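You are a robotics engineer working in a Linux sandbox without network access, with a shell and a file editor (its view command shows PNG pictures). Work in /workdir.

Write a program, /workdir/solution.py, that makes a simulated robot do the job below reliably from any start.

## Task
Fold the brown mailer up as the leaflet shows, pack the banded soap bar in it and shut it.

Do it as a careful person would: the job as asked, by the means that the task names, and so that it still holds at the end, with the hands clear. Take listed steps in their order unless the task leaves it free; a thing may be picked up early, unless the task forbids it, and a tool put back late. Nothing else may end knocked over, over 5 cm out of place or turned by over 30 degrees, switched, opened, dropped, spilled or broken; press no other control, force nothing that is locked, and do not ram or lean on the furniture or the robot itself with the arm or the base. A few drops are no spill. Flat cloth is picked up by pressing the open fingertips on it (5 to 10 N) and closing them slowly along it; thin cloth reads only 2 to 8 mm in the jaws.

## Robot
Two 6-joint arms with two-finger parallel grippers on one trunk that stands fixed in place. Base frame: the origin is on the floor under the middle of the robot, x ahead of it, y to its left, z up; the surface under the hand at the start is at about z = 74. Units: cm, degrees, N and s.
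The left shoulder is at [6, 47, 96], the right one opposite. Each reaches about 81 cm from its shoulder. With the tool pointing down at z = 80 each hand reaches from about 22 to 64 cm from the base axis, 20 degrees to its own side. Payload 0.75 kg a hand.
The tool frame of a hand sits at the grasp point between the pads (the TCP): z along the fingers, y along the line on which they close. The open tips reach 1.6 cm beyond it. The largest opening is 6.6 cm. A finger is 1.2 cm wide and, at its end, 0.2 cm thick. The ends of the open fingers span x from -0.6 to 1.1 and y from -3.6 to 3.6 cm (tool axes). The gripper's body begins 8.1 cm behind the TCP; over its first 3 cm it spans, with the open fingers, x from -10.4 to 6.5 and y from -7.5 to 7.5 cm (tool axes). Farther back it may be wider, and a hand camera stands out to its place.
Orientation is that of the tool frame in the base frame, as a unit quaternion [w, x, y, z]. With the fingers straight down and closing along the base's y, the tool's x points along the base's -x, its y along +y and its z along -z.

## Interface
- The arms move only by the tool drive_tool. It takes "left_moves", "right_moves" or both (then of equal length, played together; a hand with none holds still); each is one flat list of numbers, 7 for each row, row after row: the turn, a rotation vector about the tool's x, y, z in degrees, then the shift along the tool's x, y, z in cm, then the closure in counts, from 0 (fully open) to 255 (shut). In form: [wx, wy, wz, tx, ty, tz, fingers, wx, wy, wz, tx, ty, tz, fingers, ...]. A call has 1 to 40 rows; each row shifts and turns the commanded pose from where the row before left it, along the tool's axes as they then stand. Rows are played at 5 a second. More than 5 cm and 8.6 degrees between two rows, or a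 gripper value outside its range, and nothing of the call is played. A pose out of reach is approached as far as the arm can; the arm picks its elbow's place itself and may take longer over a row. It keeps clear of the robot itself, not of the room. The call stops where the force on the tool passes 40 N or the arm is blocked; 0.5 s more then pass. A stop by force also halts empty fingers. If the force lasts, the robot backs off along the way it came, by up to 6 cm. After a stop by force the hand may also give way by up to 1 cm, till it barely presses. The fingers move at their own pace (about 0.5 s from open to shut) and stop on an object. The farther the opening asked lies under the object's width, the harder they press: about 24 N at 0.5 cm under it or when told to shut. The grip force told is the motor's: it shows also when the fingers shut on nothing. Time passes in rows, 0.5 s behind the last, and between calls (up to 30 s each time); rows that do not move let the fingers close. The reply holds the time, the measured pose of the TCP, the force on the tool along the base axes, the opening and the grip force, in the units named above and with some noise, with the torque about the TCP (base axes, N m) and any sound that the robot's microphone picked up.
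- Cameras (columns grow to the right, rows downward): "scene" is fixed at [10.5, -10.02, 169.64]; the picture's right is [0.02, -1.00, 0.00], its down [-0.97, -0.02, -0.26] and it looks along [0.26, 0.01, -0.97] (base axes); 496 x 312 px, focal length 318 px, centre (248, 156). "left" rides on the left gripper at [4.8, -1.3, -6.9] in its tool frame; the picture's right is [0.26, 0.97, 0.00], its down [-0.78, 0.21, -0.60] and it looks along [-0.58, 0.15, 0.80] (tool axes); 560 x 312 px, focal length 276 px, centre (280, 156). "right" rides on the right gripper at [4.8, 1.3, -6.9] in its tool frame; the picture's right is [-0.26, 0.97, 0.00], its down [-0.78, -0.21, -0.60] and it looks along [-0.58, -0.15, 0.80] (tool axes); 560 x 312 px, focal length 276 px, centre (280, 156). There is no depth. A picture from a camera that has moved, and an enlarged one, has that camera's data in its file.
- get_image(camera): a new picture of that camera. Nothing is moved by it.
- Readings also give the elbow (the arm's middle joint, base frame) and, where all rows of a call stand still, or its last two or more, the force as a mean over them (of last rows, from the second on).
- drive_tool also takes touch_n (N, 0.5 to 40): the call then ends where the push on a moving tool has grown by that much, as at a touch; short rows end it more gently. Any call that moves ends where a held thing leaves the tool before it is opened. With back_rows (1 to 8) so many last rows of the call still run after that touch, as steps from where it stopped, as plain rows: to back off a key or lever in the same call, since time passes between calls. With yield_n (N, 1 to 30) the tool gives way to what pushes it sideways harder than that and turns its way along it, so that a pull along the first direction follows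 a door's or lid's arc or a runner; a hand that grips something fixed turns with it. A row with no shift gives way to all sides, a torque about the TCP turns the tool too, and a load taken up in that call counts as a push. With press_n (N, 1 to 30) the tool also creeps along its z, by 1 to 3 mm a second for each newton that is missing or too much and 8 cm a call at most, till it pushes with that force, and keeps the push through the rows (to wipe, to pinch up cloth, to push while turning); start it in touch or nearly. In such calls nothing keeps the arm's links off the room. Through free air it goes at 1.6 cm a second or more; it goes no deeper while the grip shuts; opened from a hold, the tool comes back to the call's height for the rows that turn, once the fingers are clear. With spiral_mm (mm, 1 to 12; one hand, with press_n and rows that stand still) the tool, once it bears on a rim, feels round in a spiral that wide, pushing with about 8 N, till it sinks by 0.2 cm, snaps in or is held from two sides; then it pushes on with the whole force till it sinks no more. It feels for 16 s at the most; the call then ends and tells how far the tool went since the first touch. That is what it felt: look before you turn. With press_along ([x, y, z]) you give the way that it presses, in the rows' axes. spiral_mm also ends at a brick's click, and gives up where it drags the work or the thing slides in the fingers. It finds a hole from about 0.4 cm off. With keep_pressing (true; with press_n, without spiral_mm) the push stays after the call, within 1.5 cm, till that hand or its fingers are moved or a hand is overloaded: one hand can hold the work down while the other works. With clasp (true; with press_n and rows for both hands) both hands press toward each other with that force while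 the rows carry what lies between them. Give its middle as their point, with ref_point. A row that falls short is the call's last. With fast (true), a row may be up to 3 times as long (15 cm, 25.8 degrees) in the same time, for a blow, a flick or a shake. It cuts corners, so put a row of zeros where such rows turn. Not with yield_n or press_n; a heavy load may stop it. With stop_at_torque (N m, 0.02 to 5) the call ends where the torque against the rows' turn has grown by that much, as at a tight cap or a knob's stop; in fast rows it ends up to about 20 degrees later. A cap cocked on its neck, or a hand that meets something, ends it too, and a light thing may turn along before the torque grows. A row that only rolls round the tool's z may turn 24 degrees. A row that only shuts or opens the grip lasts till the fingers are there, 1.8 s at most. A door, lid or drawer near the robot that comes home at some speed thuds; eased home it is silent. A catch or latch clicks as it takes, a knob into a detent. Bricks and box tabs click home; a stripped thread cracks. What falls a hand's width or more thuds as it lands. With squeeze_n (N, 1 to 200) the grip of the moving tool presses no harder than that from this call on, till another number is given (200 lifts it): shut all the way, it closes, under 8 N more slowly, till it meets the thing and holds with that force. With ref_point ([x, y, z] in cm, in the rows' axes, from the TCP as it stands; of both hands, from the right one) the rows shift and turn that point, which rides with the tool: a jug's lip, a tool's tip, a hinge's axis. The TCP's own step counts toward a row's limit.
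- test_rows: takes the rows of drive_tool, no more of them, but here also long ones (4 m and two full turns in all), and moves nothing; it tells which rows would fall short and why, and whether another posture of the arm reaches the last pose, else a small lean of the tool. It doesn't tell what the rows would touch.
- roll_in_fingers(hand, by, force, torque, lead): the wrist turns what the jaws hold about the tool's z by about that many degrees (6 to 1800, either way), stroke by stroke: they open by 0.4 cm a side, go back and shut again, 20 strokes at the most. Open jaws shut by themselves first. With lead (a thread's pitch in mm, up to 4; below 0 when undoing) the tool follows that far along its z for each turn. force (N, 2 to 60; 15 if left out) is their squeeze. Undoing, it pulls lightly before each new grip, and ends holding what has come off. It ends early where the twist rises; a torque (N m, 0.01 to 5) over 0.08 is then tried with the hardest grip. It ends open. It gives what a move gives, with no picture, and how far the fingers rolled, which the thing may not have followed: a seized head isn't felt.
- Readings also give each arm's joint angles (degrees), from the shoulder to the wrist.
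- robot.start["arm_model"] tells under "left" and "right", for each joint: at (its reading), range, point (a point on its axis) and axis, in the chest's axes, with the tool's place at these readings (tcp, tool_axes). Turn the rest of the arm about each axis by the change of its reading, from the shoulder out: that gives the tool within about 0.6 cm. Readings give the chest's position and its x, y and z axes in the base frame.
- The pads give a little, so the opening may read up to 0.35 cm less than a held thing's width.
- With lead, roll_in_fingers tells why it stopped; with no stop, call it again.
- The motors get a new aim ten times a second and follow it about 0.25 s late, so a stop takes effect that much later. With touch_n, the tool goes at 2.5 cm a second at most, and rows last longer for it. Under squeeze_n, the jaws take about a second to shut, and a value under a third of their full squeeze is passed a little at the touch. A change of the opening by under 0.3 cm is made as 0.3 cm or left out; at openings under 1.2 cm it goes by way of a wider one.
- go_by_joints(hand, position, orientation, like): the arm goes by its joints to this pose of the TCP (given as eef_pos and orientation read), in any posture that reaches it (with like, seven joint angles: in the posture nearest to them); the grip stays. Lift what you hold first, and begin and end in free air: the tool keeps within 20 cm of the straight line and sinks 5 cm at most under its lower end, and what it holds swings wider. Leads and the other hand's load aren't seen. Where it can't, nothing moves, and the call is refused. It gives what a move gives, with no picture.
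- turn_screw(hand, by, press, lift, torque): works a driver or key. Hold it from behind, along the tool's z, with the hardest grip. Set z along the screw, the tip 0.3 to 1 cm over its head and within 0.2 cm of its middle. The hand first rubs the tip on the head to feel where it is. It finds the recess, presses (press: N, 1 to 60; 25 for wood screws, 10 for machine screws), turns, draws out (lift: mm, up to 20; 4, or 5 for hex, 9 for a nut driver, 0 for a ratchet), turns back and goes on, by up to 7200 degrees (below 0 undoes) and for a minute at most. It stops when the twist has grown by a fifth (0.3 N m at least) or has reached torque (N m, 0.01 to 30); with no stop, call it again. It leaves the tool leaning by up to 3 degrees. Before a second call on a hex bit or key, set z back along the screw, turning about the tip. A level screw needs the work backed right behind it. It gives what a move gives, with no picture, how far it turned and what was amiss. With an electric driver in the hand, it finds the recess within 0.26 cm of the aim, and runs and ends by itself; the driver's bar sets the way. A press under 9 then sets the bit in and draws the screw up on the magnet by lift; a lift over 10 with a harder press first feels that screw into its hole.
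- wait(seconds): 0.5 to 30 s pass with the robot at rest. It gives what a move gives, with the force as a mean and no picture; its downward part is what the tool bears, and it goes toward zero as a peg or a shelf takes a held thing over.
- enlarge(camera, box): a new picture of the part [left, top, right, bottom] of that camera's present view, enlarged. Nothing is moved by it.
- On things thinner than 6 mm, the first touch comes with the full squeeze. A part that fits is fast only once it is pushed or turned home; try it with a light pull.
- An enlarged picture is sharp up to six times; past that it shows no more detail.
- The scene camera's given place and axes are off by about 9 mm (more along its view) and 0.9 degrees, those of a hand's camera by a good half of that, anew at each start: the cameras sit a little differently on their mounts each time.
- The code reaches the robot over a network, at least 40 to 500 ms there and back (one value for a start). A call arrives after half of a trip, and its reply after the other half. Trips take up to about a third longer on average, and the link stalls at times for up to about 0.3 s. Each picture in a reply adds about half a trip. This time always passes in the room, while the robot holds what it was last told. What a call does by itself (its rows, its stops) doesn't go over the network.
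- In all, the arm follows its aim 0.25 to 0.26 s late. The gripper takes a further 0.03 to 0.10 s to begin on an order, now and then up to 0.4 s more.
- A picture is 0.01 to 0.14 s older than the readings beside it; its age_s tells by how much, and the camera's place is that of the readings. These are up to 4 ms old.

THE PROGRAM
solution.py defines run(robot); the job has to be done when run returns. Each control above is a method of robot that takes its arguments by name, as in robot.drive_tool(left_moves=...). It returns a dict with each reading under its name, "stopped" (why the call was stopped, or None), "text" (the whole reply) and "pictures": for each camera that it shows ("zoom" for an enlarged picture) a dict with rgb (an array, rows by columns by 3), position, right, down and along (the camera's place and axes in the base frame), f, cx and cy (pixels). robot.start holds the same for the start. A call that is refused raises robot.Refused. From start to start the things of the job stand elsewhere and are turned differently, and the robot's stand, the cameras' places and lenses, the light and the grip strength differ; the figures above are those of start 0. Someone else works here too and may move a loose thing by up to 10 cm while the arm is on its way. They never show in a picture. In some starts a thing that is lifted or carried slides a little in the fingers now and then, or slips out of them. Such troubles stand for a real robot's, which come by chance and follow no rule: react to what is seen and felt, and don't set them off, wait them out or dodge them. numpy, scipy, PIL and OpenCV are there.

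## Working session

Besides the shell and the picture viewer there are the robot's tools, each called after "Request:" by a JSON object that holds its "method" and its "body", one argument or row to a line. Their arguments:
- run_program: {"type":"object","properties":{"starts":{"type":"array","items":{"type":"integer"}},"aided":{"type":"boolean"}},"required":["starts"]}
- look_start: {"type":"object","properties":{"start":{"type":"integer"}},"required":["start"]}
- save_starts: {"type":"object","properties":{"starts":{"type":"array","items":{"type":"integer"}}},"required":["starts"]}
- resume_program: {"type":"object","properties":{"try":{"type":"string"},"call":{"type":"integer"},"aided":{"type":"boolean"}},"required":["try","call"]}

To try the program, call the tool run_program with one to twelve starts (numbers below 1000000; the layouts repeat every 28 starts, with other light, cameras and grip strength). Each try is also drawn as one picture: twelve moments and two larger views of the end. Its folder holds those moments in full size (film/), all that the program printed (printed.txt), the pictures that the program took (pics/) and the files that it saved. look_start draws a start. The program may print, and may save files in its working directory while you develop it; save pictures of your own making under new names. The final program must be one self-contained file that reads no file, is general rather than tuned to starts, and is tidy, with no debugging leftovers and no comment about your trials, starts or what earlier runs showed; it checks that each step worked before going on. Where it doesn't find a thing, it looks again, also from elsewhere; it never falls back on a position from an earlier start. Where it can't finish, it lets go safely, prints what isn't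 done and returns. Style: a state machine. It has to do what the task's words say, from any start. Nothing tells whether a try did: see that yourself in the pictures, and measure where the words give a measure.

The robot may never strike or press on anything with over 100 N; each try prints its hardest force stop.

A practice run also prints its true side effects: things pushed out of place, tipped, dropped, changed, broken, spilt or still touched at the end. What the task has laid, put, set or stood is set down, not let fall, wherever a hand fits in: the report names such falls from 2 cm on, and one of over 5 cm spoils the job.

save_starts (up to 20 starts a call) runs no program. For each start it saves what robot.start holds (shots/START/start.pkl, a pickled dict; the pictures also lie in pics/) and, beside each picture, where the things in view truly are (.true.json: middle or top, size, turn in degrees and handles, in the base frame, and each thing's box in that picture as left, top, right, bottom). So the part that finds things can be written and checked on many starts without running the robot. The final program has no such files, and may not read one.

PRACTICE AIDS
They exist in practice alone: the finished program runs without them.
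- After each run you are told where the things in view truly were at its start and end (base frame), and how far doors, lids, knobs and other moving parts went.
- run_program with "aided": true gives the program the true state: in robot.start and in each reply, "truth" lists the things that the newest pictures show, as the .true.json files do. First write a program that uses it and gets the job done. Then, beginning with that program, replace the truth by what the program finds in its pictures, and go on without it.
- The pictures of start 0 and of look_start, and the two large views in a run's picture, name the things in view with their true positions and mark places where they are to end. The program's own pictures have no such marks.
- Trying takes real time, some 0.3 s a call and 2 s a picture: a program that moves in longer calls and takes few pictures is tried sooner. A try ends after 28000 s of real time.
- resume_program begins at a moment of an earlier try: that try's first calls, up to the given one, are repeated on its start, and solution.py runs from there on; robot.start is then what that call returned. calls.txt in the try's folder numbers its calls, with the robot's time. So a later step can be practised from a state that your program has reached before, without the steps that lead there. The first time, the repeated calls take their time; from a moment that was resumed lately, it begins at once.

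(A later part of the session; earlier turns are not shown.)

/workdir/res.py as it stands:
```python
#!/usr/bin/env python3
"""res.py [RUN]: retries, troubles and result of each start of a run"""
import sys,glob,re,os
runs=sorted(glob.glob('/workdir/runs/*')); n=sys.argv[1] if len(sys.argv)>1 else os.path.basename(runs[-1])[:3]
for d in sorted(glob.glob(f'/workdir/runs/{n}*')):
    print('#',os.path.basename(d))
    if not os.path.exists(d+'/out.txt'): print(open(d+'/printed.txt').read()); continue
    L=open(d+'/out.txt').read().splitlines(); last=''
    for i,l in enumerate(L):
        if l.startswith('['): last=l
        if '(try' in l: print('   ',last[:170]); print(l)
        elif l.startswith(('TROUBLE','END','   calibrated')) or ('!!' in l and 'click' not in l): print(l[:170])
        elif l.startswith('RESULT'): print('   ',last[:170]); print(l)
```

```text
truly, at the end (base frame, cm): brown mailer middle [39.9, -0.8, 74.2], turned -80.0 degrees; banded soap bar middle [37.0, -28.6, 75.5], turned 2.0 degrees; brown mailer inside top [40.3, -0.7, 74.3], turned -80.0 degrees; brown mailer front wall middle [32.1, -2.1, 74.2], turned to -0.0 degrees (shut 90.0, open 0.0); brown mailer left front ear middle [30.4, 8.5, 74.2], turned to 0.1 degrees (shut 90.0, open 0.0); brown mailer left outer wall middle [37.9, 10.6, 74.2], turned to -0.0 degrees (shut 90.0, open 0.0); brown mailer left wall top middle [37.4, 13.7, 74.2], turned to 0.1 degrees (shut 90.0, open 0.0); brown mailer right outer wall middle [41.9, -12.2, 74.2], turned to -0.0 degrees (shut 90.0, open 0.0); brown mailer back wall middle [47.7, 0.5, 74.2], turned to -0.0 degrees (shut 90.0, open 0.0); brown mailer left back ear middle [45.7, 11.1, 74.2], turned to 0.1 degrees (shut 90.0, open 0.0);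 brown mailer left inner wall middle [36.9, 16.6, 74.2], turned to -0.0 degrees (shut 90.0, open 0.0); brown mailer right wall top middle [42.4, -15.3, 74.2], turned to 0.0 degrees (shut 90.0, open 0.0); brown mailer right inner wall middle [42.9, -18.2, 74.2], turned to 0.0 degrees (shut 90.0, open 0.0); brown mailer right back ear middle [49.4, -10.1, 74.2], turned to 0.1 degrees (shut 90.0, open 0.0); brown mailer lid middle [55.3, 1.8, 74.1], turned to 0.0 degrees (shut 90.0, open 0.0); brown mailer left lid wing middle [53.7, 11.4, 74.2], turned to 0.0 degrees (shut 90.0, open 0.0)
truly, parts that move: brown mailer right lid wing turns from 90 (shut) to 0 (open) degrees: 0 at the start, 0 to 0 on the way, 0 at the end; brown mailer left outer wall turns from 90 (shut) to 0 (open) degrees: -0 at the start, -0 to 0.1 on the way, -0 at the end; brown mailer back wall turns from 90 (shut) to 0 (open) degrees: -0 at the start, -0 to -0 on the way, -0 at the end; brown mailer left back ear turns from 90 (shut) to 0 (open) degrees: 0 at the start, 0 to 0.1 on the way, 0.1 at the end; brown mailer front wall turns from 90 (shut) to 0 (open) degrees: 0 at the start, 0 to 0.4 on the way, -0 at the end; brown mailer left wall top turns from 90 (shut) to 0 (open) degrees: -0 at the start, -0 to 0.1 on the way, 0.1 at the end; brown mailer left front ear turns from 90 (shut) to 0 (open) degrees: -0 at the start, -0 to 0.1 on the way, 0.1 at the end; brown mailer right back ear turns from 90 (shut) to 0 (open) degrees: 0 at the start, 0 to 0.1 on the way, 0.1 at the end
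   sizes [0.62 0.21 0.43 0.17 0.17 0.23 0.34 0.38 0.18 0.09 0.08 0.06 0.12 0.27 0.03 0.09 0.09 0.07 0.06 0.07 0.16]
   sizes [0.27 0.45 0.17 0.19 0.2  0.29 0.37 0.16 0.07 0.07 0.06 0.12 0.27 0.03 0.09 0.09 0.07 0.06 0.07 0.16]
   sizes [0.28 0.14 0.17 0.16 0.28 0.4  0.17 0.08 0.06 0.06 0.11 0.27 0.03 0.09 0.09 0.07 0.06 0.06 0.16]
lift the front wall: a pose was out of reach
while backing off: a pose was out of reach
while backing off: a pose was out of reach

start 13: the program ran to its end; ended at 1263 s after 641 calls; force stops 0; side effects: none; picture: runs/102_start13/film.png
truly, at the start (base frame, cm): brown mailer middle [38.1, 3.2, 74.1], turned -74.0 degrees; banded soap bar middle [32.0, -28.3, 75.5], turned -173.0 degrees; brown mailer inside top [38.5, 3.3, 74.3], turned -74.0 degrees; guest soap middle [44.8, -37.0, 76.7], turned -93.0 degrees; guest soap middle [38.8, -37.0, 76.7], turned -88.0 degrees; guest soap middle [32.8, -37.0, 76.7], turned -92.0 degrees; brown mailer right inner wall middle [43.1, -13.8, 74.1], turned to -0.0 degrees (shut 90.0, open 0.0); brown mailer right wall top middle [42.3, -10.9, 74.1], turned to -0.0 degrees (shut 90.0, open 0.0); guest soap middle [26.8, -37.0, 76.7], turned -87.0 degrees; brown mailer right outer wall middle [41.4, -8.0, 74.1], turned to -0.0 degrees (shut 90.0, open 0.0); brown mailer right front ear middle [33.7, -9.3, 74.1], turned to -0.0 degrees (shut 90.0, open 0.0); brown mailer left front ear middle [27.7, 11.3, 74.1], turned to -0.0 degrees (shut 90.0, open 0.0); brown mailer front wall middle [30.6, 0.9, 74.1], turned to 0.0 degrees (shut 90.0, open 0.0); brown mailer right back ear middle [48.6, -5.0, 74.1], turned to 0.0 degrees (shut 90.0, open 0.0); brown mailer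 left outer wall middle [34.9, 14.3, 74.1], turned to -0.0 degrees (shut 90.0, open 0.0); brown mailer left wall top middle [34.0, 17.2, 74.1], turned to -0.0 degrees (shut 90.0, open 0.0)
truly, at the end (base frame, cm): brown mailer middle [33.0, -1.7, 74.1], turned -92.0 degrees; guest soap middle [32.8, -37.0, 76.7], turned -92.0 degrees; guest soap middle [26.8, -37.0, 76.7], turned -87.0 degrees; guest soap middle [38.8, -37.0, 76.7], turned -88.0 degrees; guest soap middle [44.8, -37.0, 76.7], turned -93.0 degrees; brown mailer right wall top middle [32.8, -10.2, 79.7], turned to 81.0 degrees (shut 90.0, open 0.0); brown mailer right outer wall middle [32.8, -10.5, 76.9], turned to 89.6 degrees (shut 90.0, open 0.0); brown mailer right inner wall middle [32.8, -9.8, 77.1], turned to 98.1 degrees (shut 90.0, open 0.0); brown mailer left wall top middle [33.3, 6.8, 79.6], turned to 94.2 degrees (shut 90.0, open 0.0); brown mailer left outer wall middle [33.3, 7.1, 76.9], turned to 89.5 degrees (shut 90.0, open 0.0); brown mailer left inner wall middle [33.3, 6.4, 76.9], turned to 85.0 degrees (shut 90.0, open 0.0); brown mailer lid middle [33.1, -1.7, 79.4], turned to 91.3 degrees (shut 90.0, open 0.0); washcloth middle [34.1, -57.7, 76.0], its own corners [[35.4, -57.5, 74.5], [42.8, -65.9, 74.5], [22.0, -57.0, 74.5], [34.5, -43.8, 74.6]], 40% lying open; brown mailer tuck flap middle [28.2, -1.6, 76.8], turned to 88.3 degrees (shut 90.0, open 0.0); brown mailer front wall middle [27.9, -1.5, 76.9], turned to 89.1 degrees (shut 90.0, open 0.0); brown mailer back wall middle [38.1, -1.9, 76.9], turned to 91.4 degrees (shut 90.0, open 0.0)
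truly, parts that move: brown mailer right inner wall turns from 90 (shut) to 0 (open) degrees: -0 at the start, -0 to 110 on the way, 98.1 at the end; brown mailer right wall top turns from 90 (shut) to 0 (open) degrees: -0 at the start, -0 to 98.8 on the way, 81 at the end; brown mailer right outer wall turns from 90 (shut) to 0 (open) degrees: -0 at the start, -0.1 to 90.5 on the way, 89.6 at the end; brown mailer right front ear turns from 90 (shut) to 0 (open) degrees: -0 at the start, -10.4 to 149.3 on the way, 89.4 at the end; brown mailer left front ear turns from 90 (shut) to 0 (open) degrees: -0 at the start, -10.4 to 149.3 on the way, 89.4 at the end; brown mailer front wall turns from 90 (shut) to 0 (open) degrees: 0 at the start, 0 to 139.7 on the way, 89.1 at the end; brown mailer right back ear turns from 90 (shut) to 0 (open) degrees: 0 at the start, -28.6 to 144.6 on the way, 89.5 at the end; brown mailer left outer wall turns from 90 (shut) to 0 (open) degrees: -0 at the start, -0 to 90.5 on the way, 89.5 at the end
   sizes [0.1  0.05 0.11 0.04 0.11 0.06 0.04 0.02 0.08 0.13 0.12 0.07 0.19 0.04 0.04 0.08 0.08 0.25 0.06 0.18 0.04]

start 0: the program ran to its end; ended at 1252 s after 664 calls; force stops 0; side effects: none; picture: runs/102_start0/film.png
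truly, at the start (base frame, cm): brown mailer middle [27.5, -4.1, 74.1], turned -88.0 degrees; banded soap bar middle [35.3, -28.0, 75.5], turned 21.0 degrees; brown mailer inside top [27.9, -4.0, 74.3], turned -88.0 degrees; brown mailer left back ear middle [34.9, 6.9, 74.1], turned to 0.0 degrees (shut 90.0, open 0.0); brown mailer back wall middle [35.4, -3.8, 74.1], turned to -0.0 degrees (shut 90.0, open 0.0); brown mailer left lid wing middle [42.9, 6.1, 74.1], turned to 0.0 degrees (shut 90.0, open 0.0); brown mailer left outer wall middle [27.2, 7.5, 74.1], turned to -0.0 degrees (shut 90.0, open 0.0); brown mailer lid middle [43.1, -3.6, 74.1], turned to -0.0 degrees (shut 90.0, open 0.0); guest soap middle [32.8, -37.0, 76.7], turned -92.0 degrees; brown mailer left wall top middle [27.1, 10.6, 74.1], turned to -0.0 degrees (shut 90.0, open 0.0); guest soap middle [38.8, -37.0, 76.7], turned -88.0 degrees; brown mailer left inner wall middle [27.0, 13.6, 74.1], turned to -0.0 degrees (shut 90.0, open 0.0); guest soap middle [26.8, -37.0, 76.7], turned -87.0 degrees; guest soap middle [44.8, -37.0, 76.7], turned -93.0 degrees; brown mailer left front ear middle [19.4, 6.5, 74.1], turned to -0.0 degrees (shut 90.0, open 0.0); brown mailer tuck flap middle [50.5, -3.4, 74.1], turned to -0.0 degrees (shut 90.0, open 0.0)
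truly, at the end (base frame, cm): brown mailer middle [31.9, -2.1, 74.1], turned -91.0 degrees; guest soap middle [32.8, -37.0, 76.7], turned -92.0 degrees; guest soap middle [26.8, -37.0, 76.7], turned -87.0 degrees; guest soap middle [38.8, -37.0, 76.7], turned -88.0 degrees; guest soap middle [44.8, -37.0, 76.7], turned -93.0 degrees; brown mailer right wall top middle [31.8, -10.7, 79.7], turned to 80.8 degrees (shut 90.0, open 0.0); brown mailer right outer wall middle [31.7, -11.0, 76.9], turned to 89.6 degrees (shut 90.0, open 0.0); brown mailer right inner wall middle [31.8, -10.3, 77.1], turned to 98.4 degrees (shut 90.0, open 0.0); brown mailer left wall top middle [32.1, 6.4, 79.6], turned to 94.8 degrees (shut 90.0, open 0.0); brown mailer left outer wall middle [32.1, 6.7, 76.9], turned to 89.5 degrees (shut 90.0, open 0.0); brown mailer left inner wall middle [32.1, 6.0, 76.9], turned to 84.4 degrees (shut 90.0, open 0.0); brown mailer lid middle [31.9, -2.2, 79.4], turned to 91.3 degrees (shut 90.0, open 0.0); brown mailer tuck flap middle [27.0, -2.1, 76.8], turned to 88.3 degrees (shut 90.0, open 0.0); brown mailer front wall middle [26.7, -2.1, 76.9], turned to 89.1 degrees (shut 90.0, open 0.0); washcloth middle [34.1, -57.7, 76.0], its own corners [[35.4, -57.5, 74.5], [42.8, -65.9, 74.5], [22.0, -57.0, 74.5], [34.5, -43.8, 74.6]], 40% lying open; brown mailer back wall middle [37.0, -2.2, 76.9], turned to 91.4 degrees (shut 90.0, open 0.0)
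truly, parts that move: brown mailer left back ear turns from 90 (shut) to 0 (open) degrees: 0 at the start, -29.5 to 138 on the way, 89.5 at the end; brown mailer back wall turns from 90 (shut) to 0 (open) degrees: -0 at the start, -0 to 148.7 on the way, 91.4 at the end; brown mailer left lid wing turns from 90 (shut) to 0 (open) degrees: 0 at the start, -0.2 to 162.5 on the way, 93.7 at the end; brown mailer left outer wall turns from 90 (shut) to 0 (open) degrees: -0 at the start, -0 to 90.5 on the way, 89.5 at the end; brown mailer lid turns from 90 (shut) to 0 (open) degrees: -0 at the start, -73.9 to 91.3 on the way, 91.3 at the end; brown mailer left wall top turns from 90 (shut) to 0 (open) degrees: -0 at the start, -0 to 97.9 on the way, 94.8 at the end; brown mailer left inner wall turns from 90 (shut) to 0 (open) degrees: -0 at the start, -0 to 110.3 on the way, 84.4 at the end; brown mailer left front ear turns from 90 (shut) to 0 (open) degrees: -0 at the start, -8.1 to 148.1 on the way, 89.4 at the end
   sizes [0.11 0.06 0.03 0.07 0.1  0.03 0.23 0.07 0.1  0.11 0.07 0.06 0.17 0.06 0.11 0.12 0.11 0.18 0.08 0.24 0.25]
pack the soap bar: the soap bar has been moved

start 14: the program ran to its end; ended at 1663 s after 737 calls; force stops 0; side effects: none; picture: runs/102_start14/film.png
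truly, at the start (base frame, cm): brown mailer middle [29.1, -5.3, 74.1], turned -105.0 degrees; banded soap bar middle [37.7, -26.8, 75.5], turned 29.0 degrees; brown mailer inside top [29.4, -5.4, 74.3], turned -105.0 degrees; guest soap middle [38.8, -37.0, 76.7], turned -88.0 degrees; guest soap middle [32.8, -37.0, 76.7], turned -92.0 degrees; guest soap middle [44.8, -37.0, 76.7], turned -93.0 degrees; guest soap middle [26.8, -37.0, 76.7], turned -87.0 degrees; brown mailer left outer wall middle [32.0, 6.0, 74.1], turned to -0.0 degrees (shut 90.0, open 0.0); brown mailer left front ear middle [24.3, 7.1, 74.1], turned to -0.0 degrees (shut 90.0, open 0.0); brown mailer front wall middle [21.4, -3.3, 74.1], turned to 0.0 degrees (shut 90.0, open 0.0); brown mailer left wall top middle [32.8, 8.9, 74.1], turned to -0.0 degrees (shut 90.0, open 0.0); brown mailer left back ear middle [39.3, 3.2, 74.1], turned to 0.0 degrees (shut 90.0, open 0.0); brown mailer back wall middle [36.7, -7.3, 74.1], turned to -0.0 degrees (shut 90.0, open 0.0); brown mailer left inner wall middle [33.5, 11.8, 74.1], turned to -0.0 degrees (shut 90.0, open 0.0); washcloth middle [34.1, -57.7, 76.0], its own corners [[35.4, -57.5, 74.5], [42.8, -65.9, 74.5], [22.0, -57.0, 74.5], [34.5, -43.8, 74.6]], 40% lying open; brown mailer right front ear middle [18.8, -13.7, 74.1], turned to -0.0 degrees (shut 90.0, open 0.0)
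truly, at the end (base frame, cm): guest soap middle [32.8, -37.0, 76.7], turned -92.0 degrees; guest soap middle [26.8, -37.0, 76.7], turned -87.0 degrees; guest soap middle [38.8, -37.0, 76.7], turned -88.0 degrees; guest soap middle [44.8, -37.0, 76.7], turned -93.0 degrees; brown mailer right wall top middle [33.2, -10.4, 79.7], turned to 80.3 degrees (shut 90.0, open 0.0); brown mailer right outer wall middle [33.2, -10.8, 76.9], turned to 89.6 degrees (shut 90.0, open 0.0); brown mailer right inner wall middle [33.2, -10.0, 77.1], turned to 98.8 degrees (shut 90.0, open 0.0); brown mailer right lid wing middle [33.2, -9.4, 77.4], turned to 94.6 degrees (shut 90.0, open 0.0); brown mailer left wall top middle [32.9, 6.6, 79.6], turned to 94.8 degrees (shut 90.0, open 0.0); brown mailer left outer wall middle [32.9, 6.9, 76.9], turned to 89.5 degrees (shut 90.0, open 0.0); brown mailer left inner wall middle [32.9, 6.2, 76.9], turned to 84.4 degrees (shut 90.0, open 0.0); brown mailer lid middle [33.1, -1.9, 79.4], turned to 91.4 degrees (shut 90.0, open 0.0); brown mailer front wall middle [27.9, -2.0, 76.9], turned to 89.3 degrees (shut 90.0, open 0.0); brown mailer tuck flap middle [28.2, -2.0, 76.8], turned to 88.1 degrees (shut 90.0, open 0.0); washcloth middle [34.1, -57.7, 76.0], its own corners [[35.4, -57.5, 74.5], [42.8, -65.9, 74.5], [22.0, -57.0, 74.5], [34.5, -43.8, 74.6]], 40% lying open; brown mailer back wall middle [38.1, -1.8, 76.9], turned to 91.2 degrees (shut 90.0, open 0.0)
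truly, parts that move: brown mailer left outer wall turns from 90 (shut) to 0 (open) degrees: -0 at the start, -0 to 90.5 on the way, 89.5 at the end; brown mailer left front ear turns from 90 (shut) to 0 (open) degrees: -0 at the start, -6.1 to 150.3 on the way, 89.4 at the end; brown mailer front wall turns from 90 (shut) to 0 (open) degrees: 0 at the start, 0 to 137.6 on the way, 89.3 at the end; brown mailer left wall top turns from 90 (shut) to 0 (open) degrees: -0 at the start, -0 to 98.1 on the way, 94.8 at the end; brown mailer left back ear turns from 90 (shut) to 0 (open) degrees: 0 at the start, -30.1 to 137.6 on the way, 89.4 at the end; brown mailer back wall turns from 90 (shut) to 0 (open) degrees: -0 at the start, -0 to 148.8 on the way, 91.2 at the end; brown mailer left inner wall turns from 90 (shut) to 0 (open) degrees: -0 at the start, -0 to 110.6 on the way, 84.4 at the end; brown mailer right front ear turns from 90 (shut) to 0 (open) degrees: -0 at the start, -6.1 to 148.5 on the way, 89.4 at the end
   sizes [0.05 0.09 0.06 0.03 0.05 0.07 0.1  0.09 0.13 0.07 0.15 0.05 0.05 0.05 0.06 0.09 0.15 0.09 0.13 0.08]

start 15: the program ran to its end; ended at 448 s after 228 calls; force stops 0; side effects: none; picture: runs/102_start15/film.png
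truly, at the start (base frame, cm): brown mailer middle [42.1, 7.3, 74.1], turned -63.0 degrees; banded soap bar middle [62.3, -13.3, 75.5], turned 25.0 degrees; brown mailer inside top [42.5, 7.5, 74.3], turned -63.0 degrees; brown mailer left outer wall middle [36.9, 17.7, 74.1], turned to -0.0 degrees (shut 90.0, open 0.0); brown mailer left wall top middle [35.5, 20.4, 74.1], turned to -0.0 degrees (shut 90.0, open 0.0); brown mailer left front ear middle [30.4, 13.4, 74.1], turned to -0.0 degrees (shut 90.0, open 0.0); brown mailer left back ear middle [44.2, 20.4, 74.1], turned to 0.0 degrees (shut 90.0, open 0.0); brown mailer left inner wall middle [34.1, 23.1, 74.1], turned to -0.0 degrees (shut 90.0, open 0.0); brown mailer front wall middle [35.1, 3.8, 74.1], turned to 0.0 degrees (shut 90.0, open 0.0); brown mailer back wall middle [49.2, 10.9, 74.1], turned to -0.0 degrees (shut 90.0, open 0.0); brown mailer left lid wing middle [51.7, 23.1, 74.1], turned to 0.0 degrees (shut 90.0, open 0.0); brown mailer lid middle [56.1, 14.4, 74.1], turned to -0.0 degrees (shut 90.0, open 0.0); brown mailer right outer wall middle [47.4, -3.0, 74.1], turned to -0.0 degrees (shut 90.0, open 0.0); brown mailer right front ear middle [40.1, -5.8, 74.1], turned to -0.0 degrees (shut 90.0, open 0.0); brown mailer right back ear middle [53.9, 1.3, 74.1], turned to 0.0 degrees (shut 90.0, open 0.0); brown mailer right wall top middle [48.8, -5.8, 74.1], turned to -0.0 degrees (shut 90.0, open 0.0)
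truly, at the end (base frame, cm): brown mailer middle [34.5, 2.0, 75.9], turned -79.0 degrees; banded soap bar middle [62.3, -13.3, 75.5], turned 25.0 degrees; brown mailer inside top [34.9, 2.1, 75.9], turned -79.0 degrees; brown mailer left front ear middle [28.2, 11.7, 80.2], turned to -0.7 degrees (shut 90.0, open 0.0); brown mailer right front ear middle [32.2, -9.3, 80.2], turned to -0.7 degrees (shut 90.0, open 0.0); brown mailer left inner wall middle [31.2, 19.4, 76.0], turned to 0.3 degrees (shut 90.0, open 0.0); brown mailer left wall top middle [31.8, 16.5, 76.0], turned to 0.5 degrees (shut 90.0, open 0.0); brown mailer left outer wall middle [32.3, 13.4, 75.9], turned to 0.2 degrees (shut 90.0, open 0.0); brown mailer right inner wall middle [37.8, -15.4, 75.7], turned to -0.0 degrees (shut 90.0, open 0.0); brown mailer right wall top middle [37.2, -12.4, 75.7], turned to -0.0 degrees (shut 90.0, open 0.0); brown mailer right outer wall middle [36.7, -9.4, 75.8], turned to -1.4 degrees (shut 90.0, open 0.0); brown mailer front wall middle [30.2, 1.2, 80.3], turned to 80.5 degrees (shut 90.0, open 0.0); brown mailer left back ear middle [39.8, 14.0, 74.2], turned to 0.1 degrees (shut 90.0, open 0.0); brown mailer right back ear middle [43.9, -7.1, 74.2], turned to 0.6 degrees (shut 90.0, open 0.0); brown mailer left lid wing middle [47.8, 14.4, 74.2], turned to 0.0 degrees (shut 90.0, open 0.0); brown mailer back wall middle [42.0, 3.5, 74.2], turned to 19.7 degrees (shut 90.0, open 0.0)
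truly, parts that move: brown mailer left outer wall turns from 90 (shut) to 0 (open) degrees: -0 at the start, -3.1 to 0.4 on the way, 0.2 at the end; brown mailer left wall top turns from 90 (shut) to 0 (open) degrees: -0 at the start, -0 to 0.6 on the way, 0.5 at the end; brown mailer left front ear turns from 90 (shut) to 0 (open) degrees: -0 at the start, -10.7 to 1.1 on the way, -0.7 at the end; brown mailer left back ear turns from 90 (shut) to 0 (open) degrees: 0 at the start, 0 to 0.1 on the way, 0.1 at the end; brown mailer left inner wall turns from 90 (shut) to 0 (open) degrees: -0 at the start, -0 to 0.4 on the way, 0.3 at the end; brown mailer front wall turns from 90 (shut) to 0 (open) degrees: 0 at the start, -0.2 to 139.9 on the way, 80.5 at the end; brown mailer back wall turns from 90 (shut) to 0 (open) degrees: -0 at the start, -0.5 to 50.6 on the way, 19.7 at the end; brown mailer left lid wing turns from 90 (shut) to 0 (open) degrees: 0 at the start, 0 to 0 on the way, 0 at the end
   sizes [0.08 0.02 0.1  0.11 0.18 0.1  0.09 0.15 0.04 0.14 0.03 0.04 0.04 0.13 0.05 0.06 0.07]

start 16: the program ran to its end; ended at 1260 s after 690 calls; force stops 0; side effects: none; picture: runs/102_start16/film.png
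truly, at the start (base frame, cm): brown mailer middle [34.7, 1.7, 74.1], turned -61.0 degrees; banded soap bar middle [49.6, -24.3, 75.5], turned -3.0 degrees; brown mailer inside top [35.1, 1.9, 74.3], turned -61.0 degrees; guest soap middle [38.8, -37.0, 76.7], turned -88.0 degrees; brown mailer right inner wall middle [43.2, -13.8, 74.1], turned to -0.0 degrees (shut 90.0, open 0.0); guest soap middle [32.8, -37.0, 76.7], turned -92.0 degrees; guest soap middle [44.8, -37.0, 76.7], turned -93.0 degrees; brown mailer left outer wall middle [29.2, 11.9, 74.1], turned to -0.0 degrees (shut 90.0, open 0.0); brown mailer right wall top middle [41.8, -11.2, 74.1], turned to -0.0 degrees (shut 90.0, open 0.0); brown mailer right front ear middle [33.1, -11.4, 74.1], turned to -0.0 degrees (shut 90.0, open 0.0); brown mailer left back ear middle [36.4, 14.9, 74.1], turned to 0.0 degrees (shut 90.0, open 0.0); brown mailer back wall middle [41.7, 5.5, 74.1], turned to -0.0 degrees (shut 90.0, open 0.0); brown mailer left wall top middle [27.7, 14.6, 74.1], turned to -0.0 degrees (shut 90.0, open 0.0); brown mailer right outer wall middle [40.3, -8.5, 74.1], turned to -0.0 degrees (shut 90.0, open 0.0); guest soap middle [26.8, -37.0, 76.7], turned -87.0 degrees; brown mailer left front ear middle [22.8, 7.4, 74.1], turned to -0.0 degrees (shut 90.0, open 0.0)
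truly, at the end (base frame, cm): brown mailer middle [32.2, -2.8, 74.1], turned -91.0 degrees; guest soap middle [32.8, -37.0, 76.7], turned -92.0 degrees; guest soap middle [26.8, -37.0, 76.7], turned -87.0 degrees; guest soap middle [38.8, -37.0, 76.7], turned -88.0 degrees; guest soap middle [44.8, -37.0, 76.7], turned -93.0 degrees; brown mailer right wall top middle [32.1, -11.3, 79.7], turned to 82.2 degrees (shut 90.0, open 0.0); brown mailer right outer wall middle [32.1, -11.6, 76.9], turned to 89.5 degrees (shut 90.0, open 0.0); brown mailer right inner wall middle [32.1, -10.9, 77.1], turned to 97.0 degrees (shut 90.0, open 0.0); brown mailer left wall top middle [32.3, 5.7, 79.7], turned to 80.8 degrees (shut 90.0, open 0.0); brown mailer left outer wall middle [32.3, 6.1, 76.9], turned to 89.6 degrees (shut 90.0, open 0.0); brown mailer left inner wall middle [32.3, 5.4, 77.1], turned to 98.4 degrees (shut 90.0, open 0.0); brown mailer lid middle [32.2, -2.8, 79.4], turned to 91.5 degrees (shut 90.0, open 0.0); brown mailer tuck flap middle [27.3, -2.7, 76.8], turned to 88.0 degrees (shut 90.0, open 0.0); brown mailer front wall middle [27.0, -2.7, 76.9], turned to 89.3 degrees (shut 90.0, open 0.0); brown mailer back wall middle [37.3, -2.8, 76.9], turned to 91.2 degrees (shut 90.0, open 0.0); washcloth middle [34.1, -57.7, 76.0], its own corners [[35.4, -57.5, 74.5], [42.9, -65.9, 74.5], [22.1, -57.0, 74.5], [34.6, -43.8, 74.6]], 40% lying open
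truly, parts that move: brown mailer right inner wall turns from 90 (shut) to 0 (open) degrees: -0 at the start, -0 to 111.2 on the way, 97 at the end; brown mailer left outer wall turns from 90 (shut) to 0 (open) degrees: -0 at the start, -0 to 90.5 on the way, 89.6 at the end; brown mailer right wall top turns from 90 (shut) to 0 (open) degrees: -0 at the start, -0 to 98.4 on the way, 82.2 at the end; brown mailer right front ear turns from 90 (shut) to 0 (open) degrees: -0 at the start, -9 to 151.7 on the way, 89.4 at the end; brown mailer left back ear turns from 90 (shut) to 0 (open) degrees: 0 at the start, -37.5 to 137.5 on the way, 89.5 at the end; brown mailer back wall turns from 90 (shut) to 0 (open) degrees: -0 at the start, -0 to 150.6 on the way, 91.2 at the end; brown mailer left wall top turns from 90 (shut) to 0 (open) degrees: -0 at the start, -0 to 98.2 on the way, 80.8 at the end; brown mailer right outer wall turns from 90 (shut) to 0 (open) degrees: -0 at the start, -0.1 to 90.5 on the way, 89.5 at the end
   sizes [0.09 0.1  0.12 0.19 0.69 0.08 0.09 0.13 0.05 0.1  0.13 0.05 0.08 0.12 0.18 0.18 0.37 0.22 0.06 0.05 0.18 0.03]
   sizes [0.08 0.08 0.12 0.16 0.08 0.08 0.16 0.04 0.11 0.13 0.05 0.08 0.12 0.18 0.18 0.37 0.22 0.06 0.05 0.18 0.03]

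start 17: the program ran to its end; ended at 1330 s after 619 calls; force stops 0; side effects: none; picture: runs/102_start17/film.png
truly, at the start (base frame, cm): brown mailer middle [35.0, -3.7, 74.1], turned -66.0 degrees; banded soap bar middle [40.7, -26.8, 75.5], turned 7.0 degrees; brown mailer inside top [35.3, -3.5, 74.3], turned -66.0 degrees; brown mailer right front ear middle [32.3, -16.7, 74.1], turned to -0.0 degrees (shut 90.0, open 0.0); guest soap middle [32.8, -37.0, 76.7], turned -92.0 degrees; brown mailer right inner wall middle [42.2, -19.8, 74.1], turned to -0.0 degrees (shut 90.0, open 0.0); brown mailer right wall top middle [40.9, -17.1, 74.1], turned to -0.0 degrees (shut 90.0, open 0.0); guest soap middle [38.8, -37.0, 76.7], turned -88.0 degrees; brown mailer right outer wall middle [39.7, -14.3, 74.1], turned to -0.0 degrees (shut 90.0, open 0.0); guest soap middle [26.8, -37.0, 76.7], turned -87.0 degrees; brown mailer left back ear middle [37.7, 9.3, 74.1], turned to 0.0 degrees (shut 90.0, open 0.0); brown mailer left outer wall middle [30.2, 6.9, 74.1], turned to -0.0 degrees (shut 90.0, open 0.0); guest soap middle [44.8, -37.0, 76.7], turned -93.0 degrees; brown mailer left wall top middle [29.0, 9.7, 74.1], turned to -0.0 degrees (shut 90.0, open 0.0); brown mailer back wall middle [42.2, -0.5, 74.1], turned to -0.0 degrees (shut 90.0, open 0.0); brown mailer left inner wall middle [27.8, 12.5, 74.1], turned to -0.0 degrees (shut 90.0, open 0.0)
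truly, at the end (base frame, cm): guest soap middle [32.8, -37.0, 76.7], turned -92.0 degrees; guest soap middle [26.8, -37.0, 76.7], turned -87.0 degrees; guest soap middle [38.8, -37.0, 76.7], turned -88.0 degrees; guest soap middle [44.8, -37.0, 76.7], turned -93.0 degrees; brown mailer right wall top middle [33.0, -10.7, 79.7], turned to 81.2 degrees (shut 90.0, open 0.0); brown mailer right outer wall middle [33.0, -11.0, 76.9], turned to 89.6 degrees (shut 90.0, open 0.0); brown mailer right inner wall middle [33.0, -10.3, 77.1], turned to 98.0 degrees (shut 90.0, open 0.0); brown mailer right lid wing middle [33.1, -9.9, 77.4], turned to 89.7 degrees (shut 90.0, open 0.0); brown mailer left wall top middle [33.2, 6.3, 79.6], turned to 94.9 degrees (shut 90.0, open 0.0); brown mailer left outer wall middle [33.2, 6.7, 76.9], turned to 89.5 degrees (shut 90.0, open 0.0); brown mailer left inner wall middle [33.2, 6.0, 76.9], turned to 84.4 degrees (shut 90.0, open 0.0); brown mailer lid middle [33.1, -2.2, 79.4], turned to 91.5 degrees (shut 90.0, open 0.0); brown mailer front wall middle [27.9, -2.1, 76.9], turned to 89.3 degrees (shut 90.0, open 0.0); brown mailer tuck flap middle [28.2, -2.1, 76.8], turned to 88.0 degrees (shut 90.0, open 0.0); washcloth middle [34.1, -57.7, 76.0], its own corners [[35.4, -57.5, 74.5], [42.8, -65.9, 74.5], [22.0, -57.0, 74.5], [34.5, -43.8, 74.6]], 40% lying open; brown mailer back wall middle [38.2, -2.2, 76.9], turned to 91.2 degrees (shut 90.0, open 0.0)
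truly, parts that move: brown mailer right front ear turns from 90 (shut) to 0 (open) degrees: -0 at the start, -5.4 to 147.4 on the way, 89.4 at the end; brown mailer right inner wall turns from 90 (shut) to 0 (open) degrees: -0 at the start, -0 to 111.4 on the way, 98 at the end; brown mailer right wall top turns from 90 (shut) to 0 (open) degrees: -0 at the start, -0 to 98.2 on the way, 81.2 at the end; brown mailer right outer wall turns from 90 (shut) to 0 (open) degrees: -0 at the start, -0.1 to 90.5 on the way, 89.6 at the end; brown mailer left back ear turns from 90 (shut) to 0 (open) degrees: 0 at the start, -33.5 to 142.7 on the way, 89.4 at the end; brown mailer left outer wall turns from 90 (shut) to 0 (open) degrees: -0 at the start, -0 to 90.5 on the way, 89.5 at the end; brown mailer left wall top turns from 90 (shut) to 0 (open) degrees: -0 at the start, -0 to 97.5 on the way, 94.9 at the end; brown mailer back wall turns from 90 (shut) to 0 (open) degrees: -0 at the start, -0 to 149.6 on the way, 91.2 at the end
   sizes [0.05 0.05 0.11 0.06 0.04 0.06 0.08 0.03 0.11 0.09 0.24 0.15 0.09 0.08 0.06 0.09 0.05 0.13 0.17 0.03 0.04 0.08]
```

```bash
cd /workdir; ./res.py 102
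```

```text
# 102_start0
   calibrated [27.98 -3.88  2.34] [10, 11]
    [4] look 158s [36.3  0.7 12.8] fit 0.98 front=12 | off [0.2 0.1 0.5]  
== 1 lift the front wall (try 1)
TROUBLE pack the soap bar the soap bar has been moved
    [40] look 891s [32.4 -1.9 -0.6] fit 0.92 back=89 front=89 lid=-43 | off [ 0.  -0.   0.1]  
== 12 pack the soap bar (try 1)
   !! 1223.6 {'stopped': 'stopped in row 10 (right hand): the held thing left the tool; the commanded pose is now the measured one', 'stopped in row 10 (right hand)': 'th
    [58] look 1249s [32.4 -1.9 -0.8] fit 0.81 back=89 front=89 Lw=93 lid=90 Rw=94 tuck=90 | off [ 0.  -0.1 -0.1]  Lt-14
RESULT 19 1252s
# 102_start10
   calibrated [32.25  2.87 19.54] [11, 11]
    [4] look 168s [36.7  2.8 13.8] fit 0.99 front=11 | off [ 0.1  0.1 -0.7]  
== 1 lift the front wall (try 1)
    [57] look 1290s [32.7 -0.1 -0.1] fit 0.85 back=89 front=89 Lw=101 lid=105 Rw=94 tuck=90 | off [ 0.1  0.  -0.6]  Lt-11 Li+12
RESULT 19 1293s
# 102_start11
   calibrated [ 35.3   -3.9  -30.18] [11, 11]
   !! 167.2 {'right hand out of reach, approached as far as the arm can': 'row 13 (row 13: the arm would meet the other arm; short by 0.6 cm and 1.0 degrees)'}
TROUBLE lift the front wall a pose was out of reach
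   !! 171.1 {'left hand out of reach, approached as far as the arm can': 'row 5 (row 5: the arm would meet the other arm; short by 1.3 cm and 0.0 degrees)'}
   !! 172.6 {'right hand out of reach, approached as far as the arm can': 'row 1 (row 1: the arm would meet the other arm; short by 1.0 cm and 2.0 degrees)'}
   !! 173.5 {'left hand out of reach, approached as far as the arm can': 'row 1 (row 1: the arm would meet the other arm; short by 1.8 cm and 5.0 degrees)'}
END Trouble('a pose was out of reach') hands.travel({name: self.eyes.stance(name, stance, vec(35, 7 * s, TABLE), 35.5) for name, s in SIDE.items()})
    [2] look 137s [35.6 -2.6  6.1] fit 0.97  | off [ 0.  -0.   0.3]  
RESULT 1 174s
# 102_start12
   calibrated [ 32.34   1.4  -20.7 ] [9, 10]
   !! 160.1 {'left hand out of reach, approached as far as the arm can': 'row 11 (row 11: the arm would meet the other arm; short by 0.7 cm and 1.0 degrees)'}
TROUBLE lift the front wall a pose was out of reach
   !! 163.8 {'left hand out of reach, approached as far as the arm can': 'row 6 (row 6: the arm would meet the other arm; short by 0.7 cm and 0.0 degrees)'}
   !! 165.0 {'right hand out of reach, approached as far as the arm can': 'row 1 (row 1: the arm would meet the other arm; short by 1.6 cm and 2.0 degrees)'}
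   !! 165.9 {'left hand out of reach, approached as far as the arm can': 'row 1 (row 1: the arm would meet the other arm; short by 1.8 cm and 6.0 degrees)'}
END Trouble('a pose was out of reach') hands.travel({name: self.eyes.stance(name, stance, vec(35, 7 * s, TABLE), 35.5) for name, s in SIDE.items()})
    [2] look 126s [35.6  1.3  7. ] fit 0.97  | off [ 0.1  0.  -0.3]  
RESULT 1 166s
# 102_start13
   calibrated [37.94  3.45 16.53] [11, 10]
    [4] look 174s [37.   1.5 13.9] fit 0.98 front=13 | off [-0.   0.1 -0.6]  
== 1 lift the front wall (try 1)
   !! 723.1 {'stopped': 'stopped in row 4 (left hand): the held thing left the tool; the commanded pose is now the measured one', 'stopped in row 4 (left hand)': 'the hel
    [56] look 1260s [32.9 -1.5 -1.5] fit 0.87 back=89 front=89 Lw=98 lid=98 Rw=95 tuck=90 | off [ 0.  -0.  -0.1]  Lt-13
RESULT 19 1263s
# 102_start14
   calibrated [ 29.37  -4.97 -14.52] [10, 10]
    [4] look 210s [37.   1.   8.6] fit 0.99  | off [ 0.1 -0.1 -0.9]  
== 1 lift the front wall (try 1)
    [7] look 297s [36.7  0.8 10.3] fit 0.99  | off [ 0.1 -0.1 -0.2]  
== 1 lift the front wall (try 2)
   !! 1627.1 {'stopped': 'stopped in row 10 (right hand): the held thing left the tool; the commanded pose is now the measured one', 'stopped in row 10 (right hand)': 'th
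    [59] look 1658s [33.3 -1.6  1. ] fit 0.88 back=89 front=89 Lw=93 lid=101 Rw=98 tuck=90 | off [ 0.  -0.1 -0.5]  Lt-14
RESULT 19 1663s
# 102_start15
   calibrated [43.12  6.78 26.05] [7, 10]
    [4] look 189s [36.7  2.3 14.2] fit 0.93 front=15 | off [ 0.1 -0.1  0.1]  
== 1 lift the front wall (try 1)
END Lost('the mailer is not seen standing on the table') Traceback (most recent call last):
    [15] look 446s [35.2  1.6  9.7] fit 0.65 front=109 | off [-0.2 -0.  -0.4] TILT 20 front+28 back-20
RESULT 3 446s
# 102_start16
   calibrated [35.07  2.18 28.95] [10, 11]
    [4] look 164s [35.5  1.2 11.6] fit 0.99 front=14 | off [-0.   0.1  0.6]  
== 1 lift the front wall (try 1)
   !! 1231.4 {'stopped': 'stopped in row 10 (right hand): the held thing left the tool; the commanded pose is now the measured one', 'stopped in row 10 (right hand)': 'th
    [57] look 1257s [32.5 -2.3 -0.3] fit 0.84 back=89 front=89 Lw=90 lid=102 Rw=97 tuck=90 | off [-0.1  0.   0.7]  
RESULT 19 1260s
# 102_start17
   calibrated [35.09 -3.15 25.02] [11, 11]
   !! 1297.5 {'stopped': 'stopped in row 10 (right hand): the held thing left the tool; the commanded pose is now the measured one', 'stopped in row 10 (right hand)': 'th
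    [54] look 1326s [33.2 -1.7  0.1] fit 0.86 back=89 front=89 Lw=98 lid=106 Rw=94 tuck=90 | off [ 0.1 -0.1  0.1]  Lt-14
RESULT 19 1330s
# 102_start2
   calibrated [31.74 -8.5  23.08] [10, 10]
    [4] look 170s [36.4 -0.1 13.3] fit 0.99 front=13 | off [ 0.2 -0.  -0.8]  
== 1 lift the front wall (try 1)
   !! 1304.1 {'stopped': 'stopped in row 10 (right hand): the held thing left the tool; the commanded pose is now the measured one', 'stopped in row 10 (right hand)': 'th
    [58] look 1331s [33.3 -2.1 -1.1] fit 0.88 back=89 front=89 Lw=92 lid=91 Rw=105 tuck=90 | off [ 0.1  0.1 -0.1]  Lt-14 Rw+12
RESULT 19 1335s
# 102_start7
   calibrated [26.48 -5.32 -1.78] [10, 9]
   !! 170.7 {'right hand out of reach, approached as far as the arm can': 'row 1 (row 1: the arm would meet the other arm; short by 0.6 cm and 1.0 degrees)'}
TROUBLE lift the front wall a pose was out of reach
   !! 175.0 {'left hand out of reach, approached as far as the arm can': 'row 5 (row 5: the arm would meet the other arm; short by 0.7 cm and 0.0 degrees)'}
    [4] look 189s [36.5 -4.9  7.7] fit 0.98  | off [-0.  -0.1 -0.5]  
== 1 lift the front wall (try 1)
   !! 257.5 {'right hand out of reach, approached as far as the arm can': 'row 1 (row 1: the arm would meet the other arm; short by 0.6 cm and 1.0 degrees)'}
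TROUBLE lift the front wall a pose was out of reach
   !! 261.7 {'left hand out of reach, approached as far as the arm can': 'row 4 (row 4: the arm would meet the other arm; short by 1.3 cm and 0.0 degrees)'}
    [7] look 276s [38.1 -4.7  6.4] fit 0.97  | off [-0.  -0.1 -0.8]  
== 1 lift the front wall (try 2)
   !! 338.4 {'right hand out of reach, approached as far as the arm can': 'row 1 (row 1: the arm would meet the other arm; short by 0.6 cm and 1.0 degrees)'}
TROUBLE lift the front wall a pose was out of reach
   !! 342.6 {'left hand out of reach, approached as far as the arm can': 'row 4 (row 4: the arm would meet the other arm; short by 0.6 cm and 0.0 degrees)'}
    [10] look 357s [37.8 -4.9  7.5] fit 0.97  | off [ 0.  -0.2 -0.7]  
== 1 lift the front wall (try 3)
   !! 414.1 {'right hand out of reach, approached as far as the arm can': 'row 1 (row 1: the arm would meet the other arm; short by 0.6 cm and 1.0 degrees)'}
TROUBLE lift the front wall a pose was out of reach
   !! 418.2 {'left hand out of reach, approached as far as the arm can': 'row 4 (row 4: the arm would meet the other arm; short by 0.6 cm and 0.0 degrees)'}
    [13] look 432s [37.9 -4.6  8.2] fit 0.96  | off [ 0.  -0.1 -0. ]  
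== 1 lift the front wall (try 4)
   !! 488.9 {'right hand out of reach, approached as far as the arm can': 'row 1 (row 1: the arm would meet the other arm; short by 0.6 cm and 1.0 degrees)'}
TROUBLE lift the front wall a pose was out of reach
   !! 493.2 {'left hand out of reach, approached as far as the arm can': 'row 4 (row 4: the arm would meet the other arm; short by 0.4 cm and 0.0 degrees)'}
    [16] look 508s [38.1 -4.7  9.5] fit 0.97  | off [-0.  -0.1 -0.7]  
RESULT 1 508s
# 102_start9
   calibrated [33.36  0.65 34.84] [11, 10]
   !! 674.0 {'stopped': 'stopped in row 4 (left hand): the held thing left the tool; the commanded pose is now the measured one', 'stopped in row 4 (left hand)': 'the hel
    [53] look 1270s [32.1 -1.6 -0.7] fit 0.87 back=89 front=89 Lw=95 lid=90 Rw=96 tuck=87 | off [0.1 0.1 0.5]  Lt-14
RESULT 19 1273s
```

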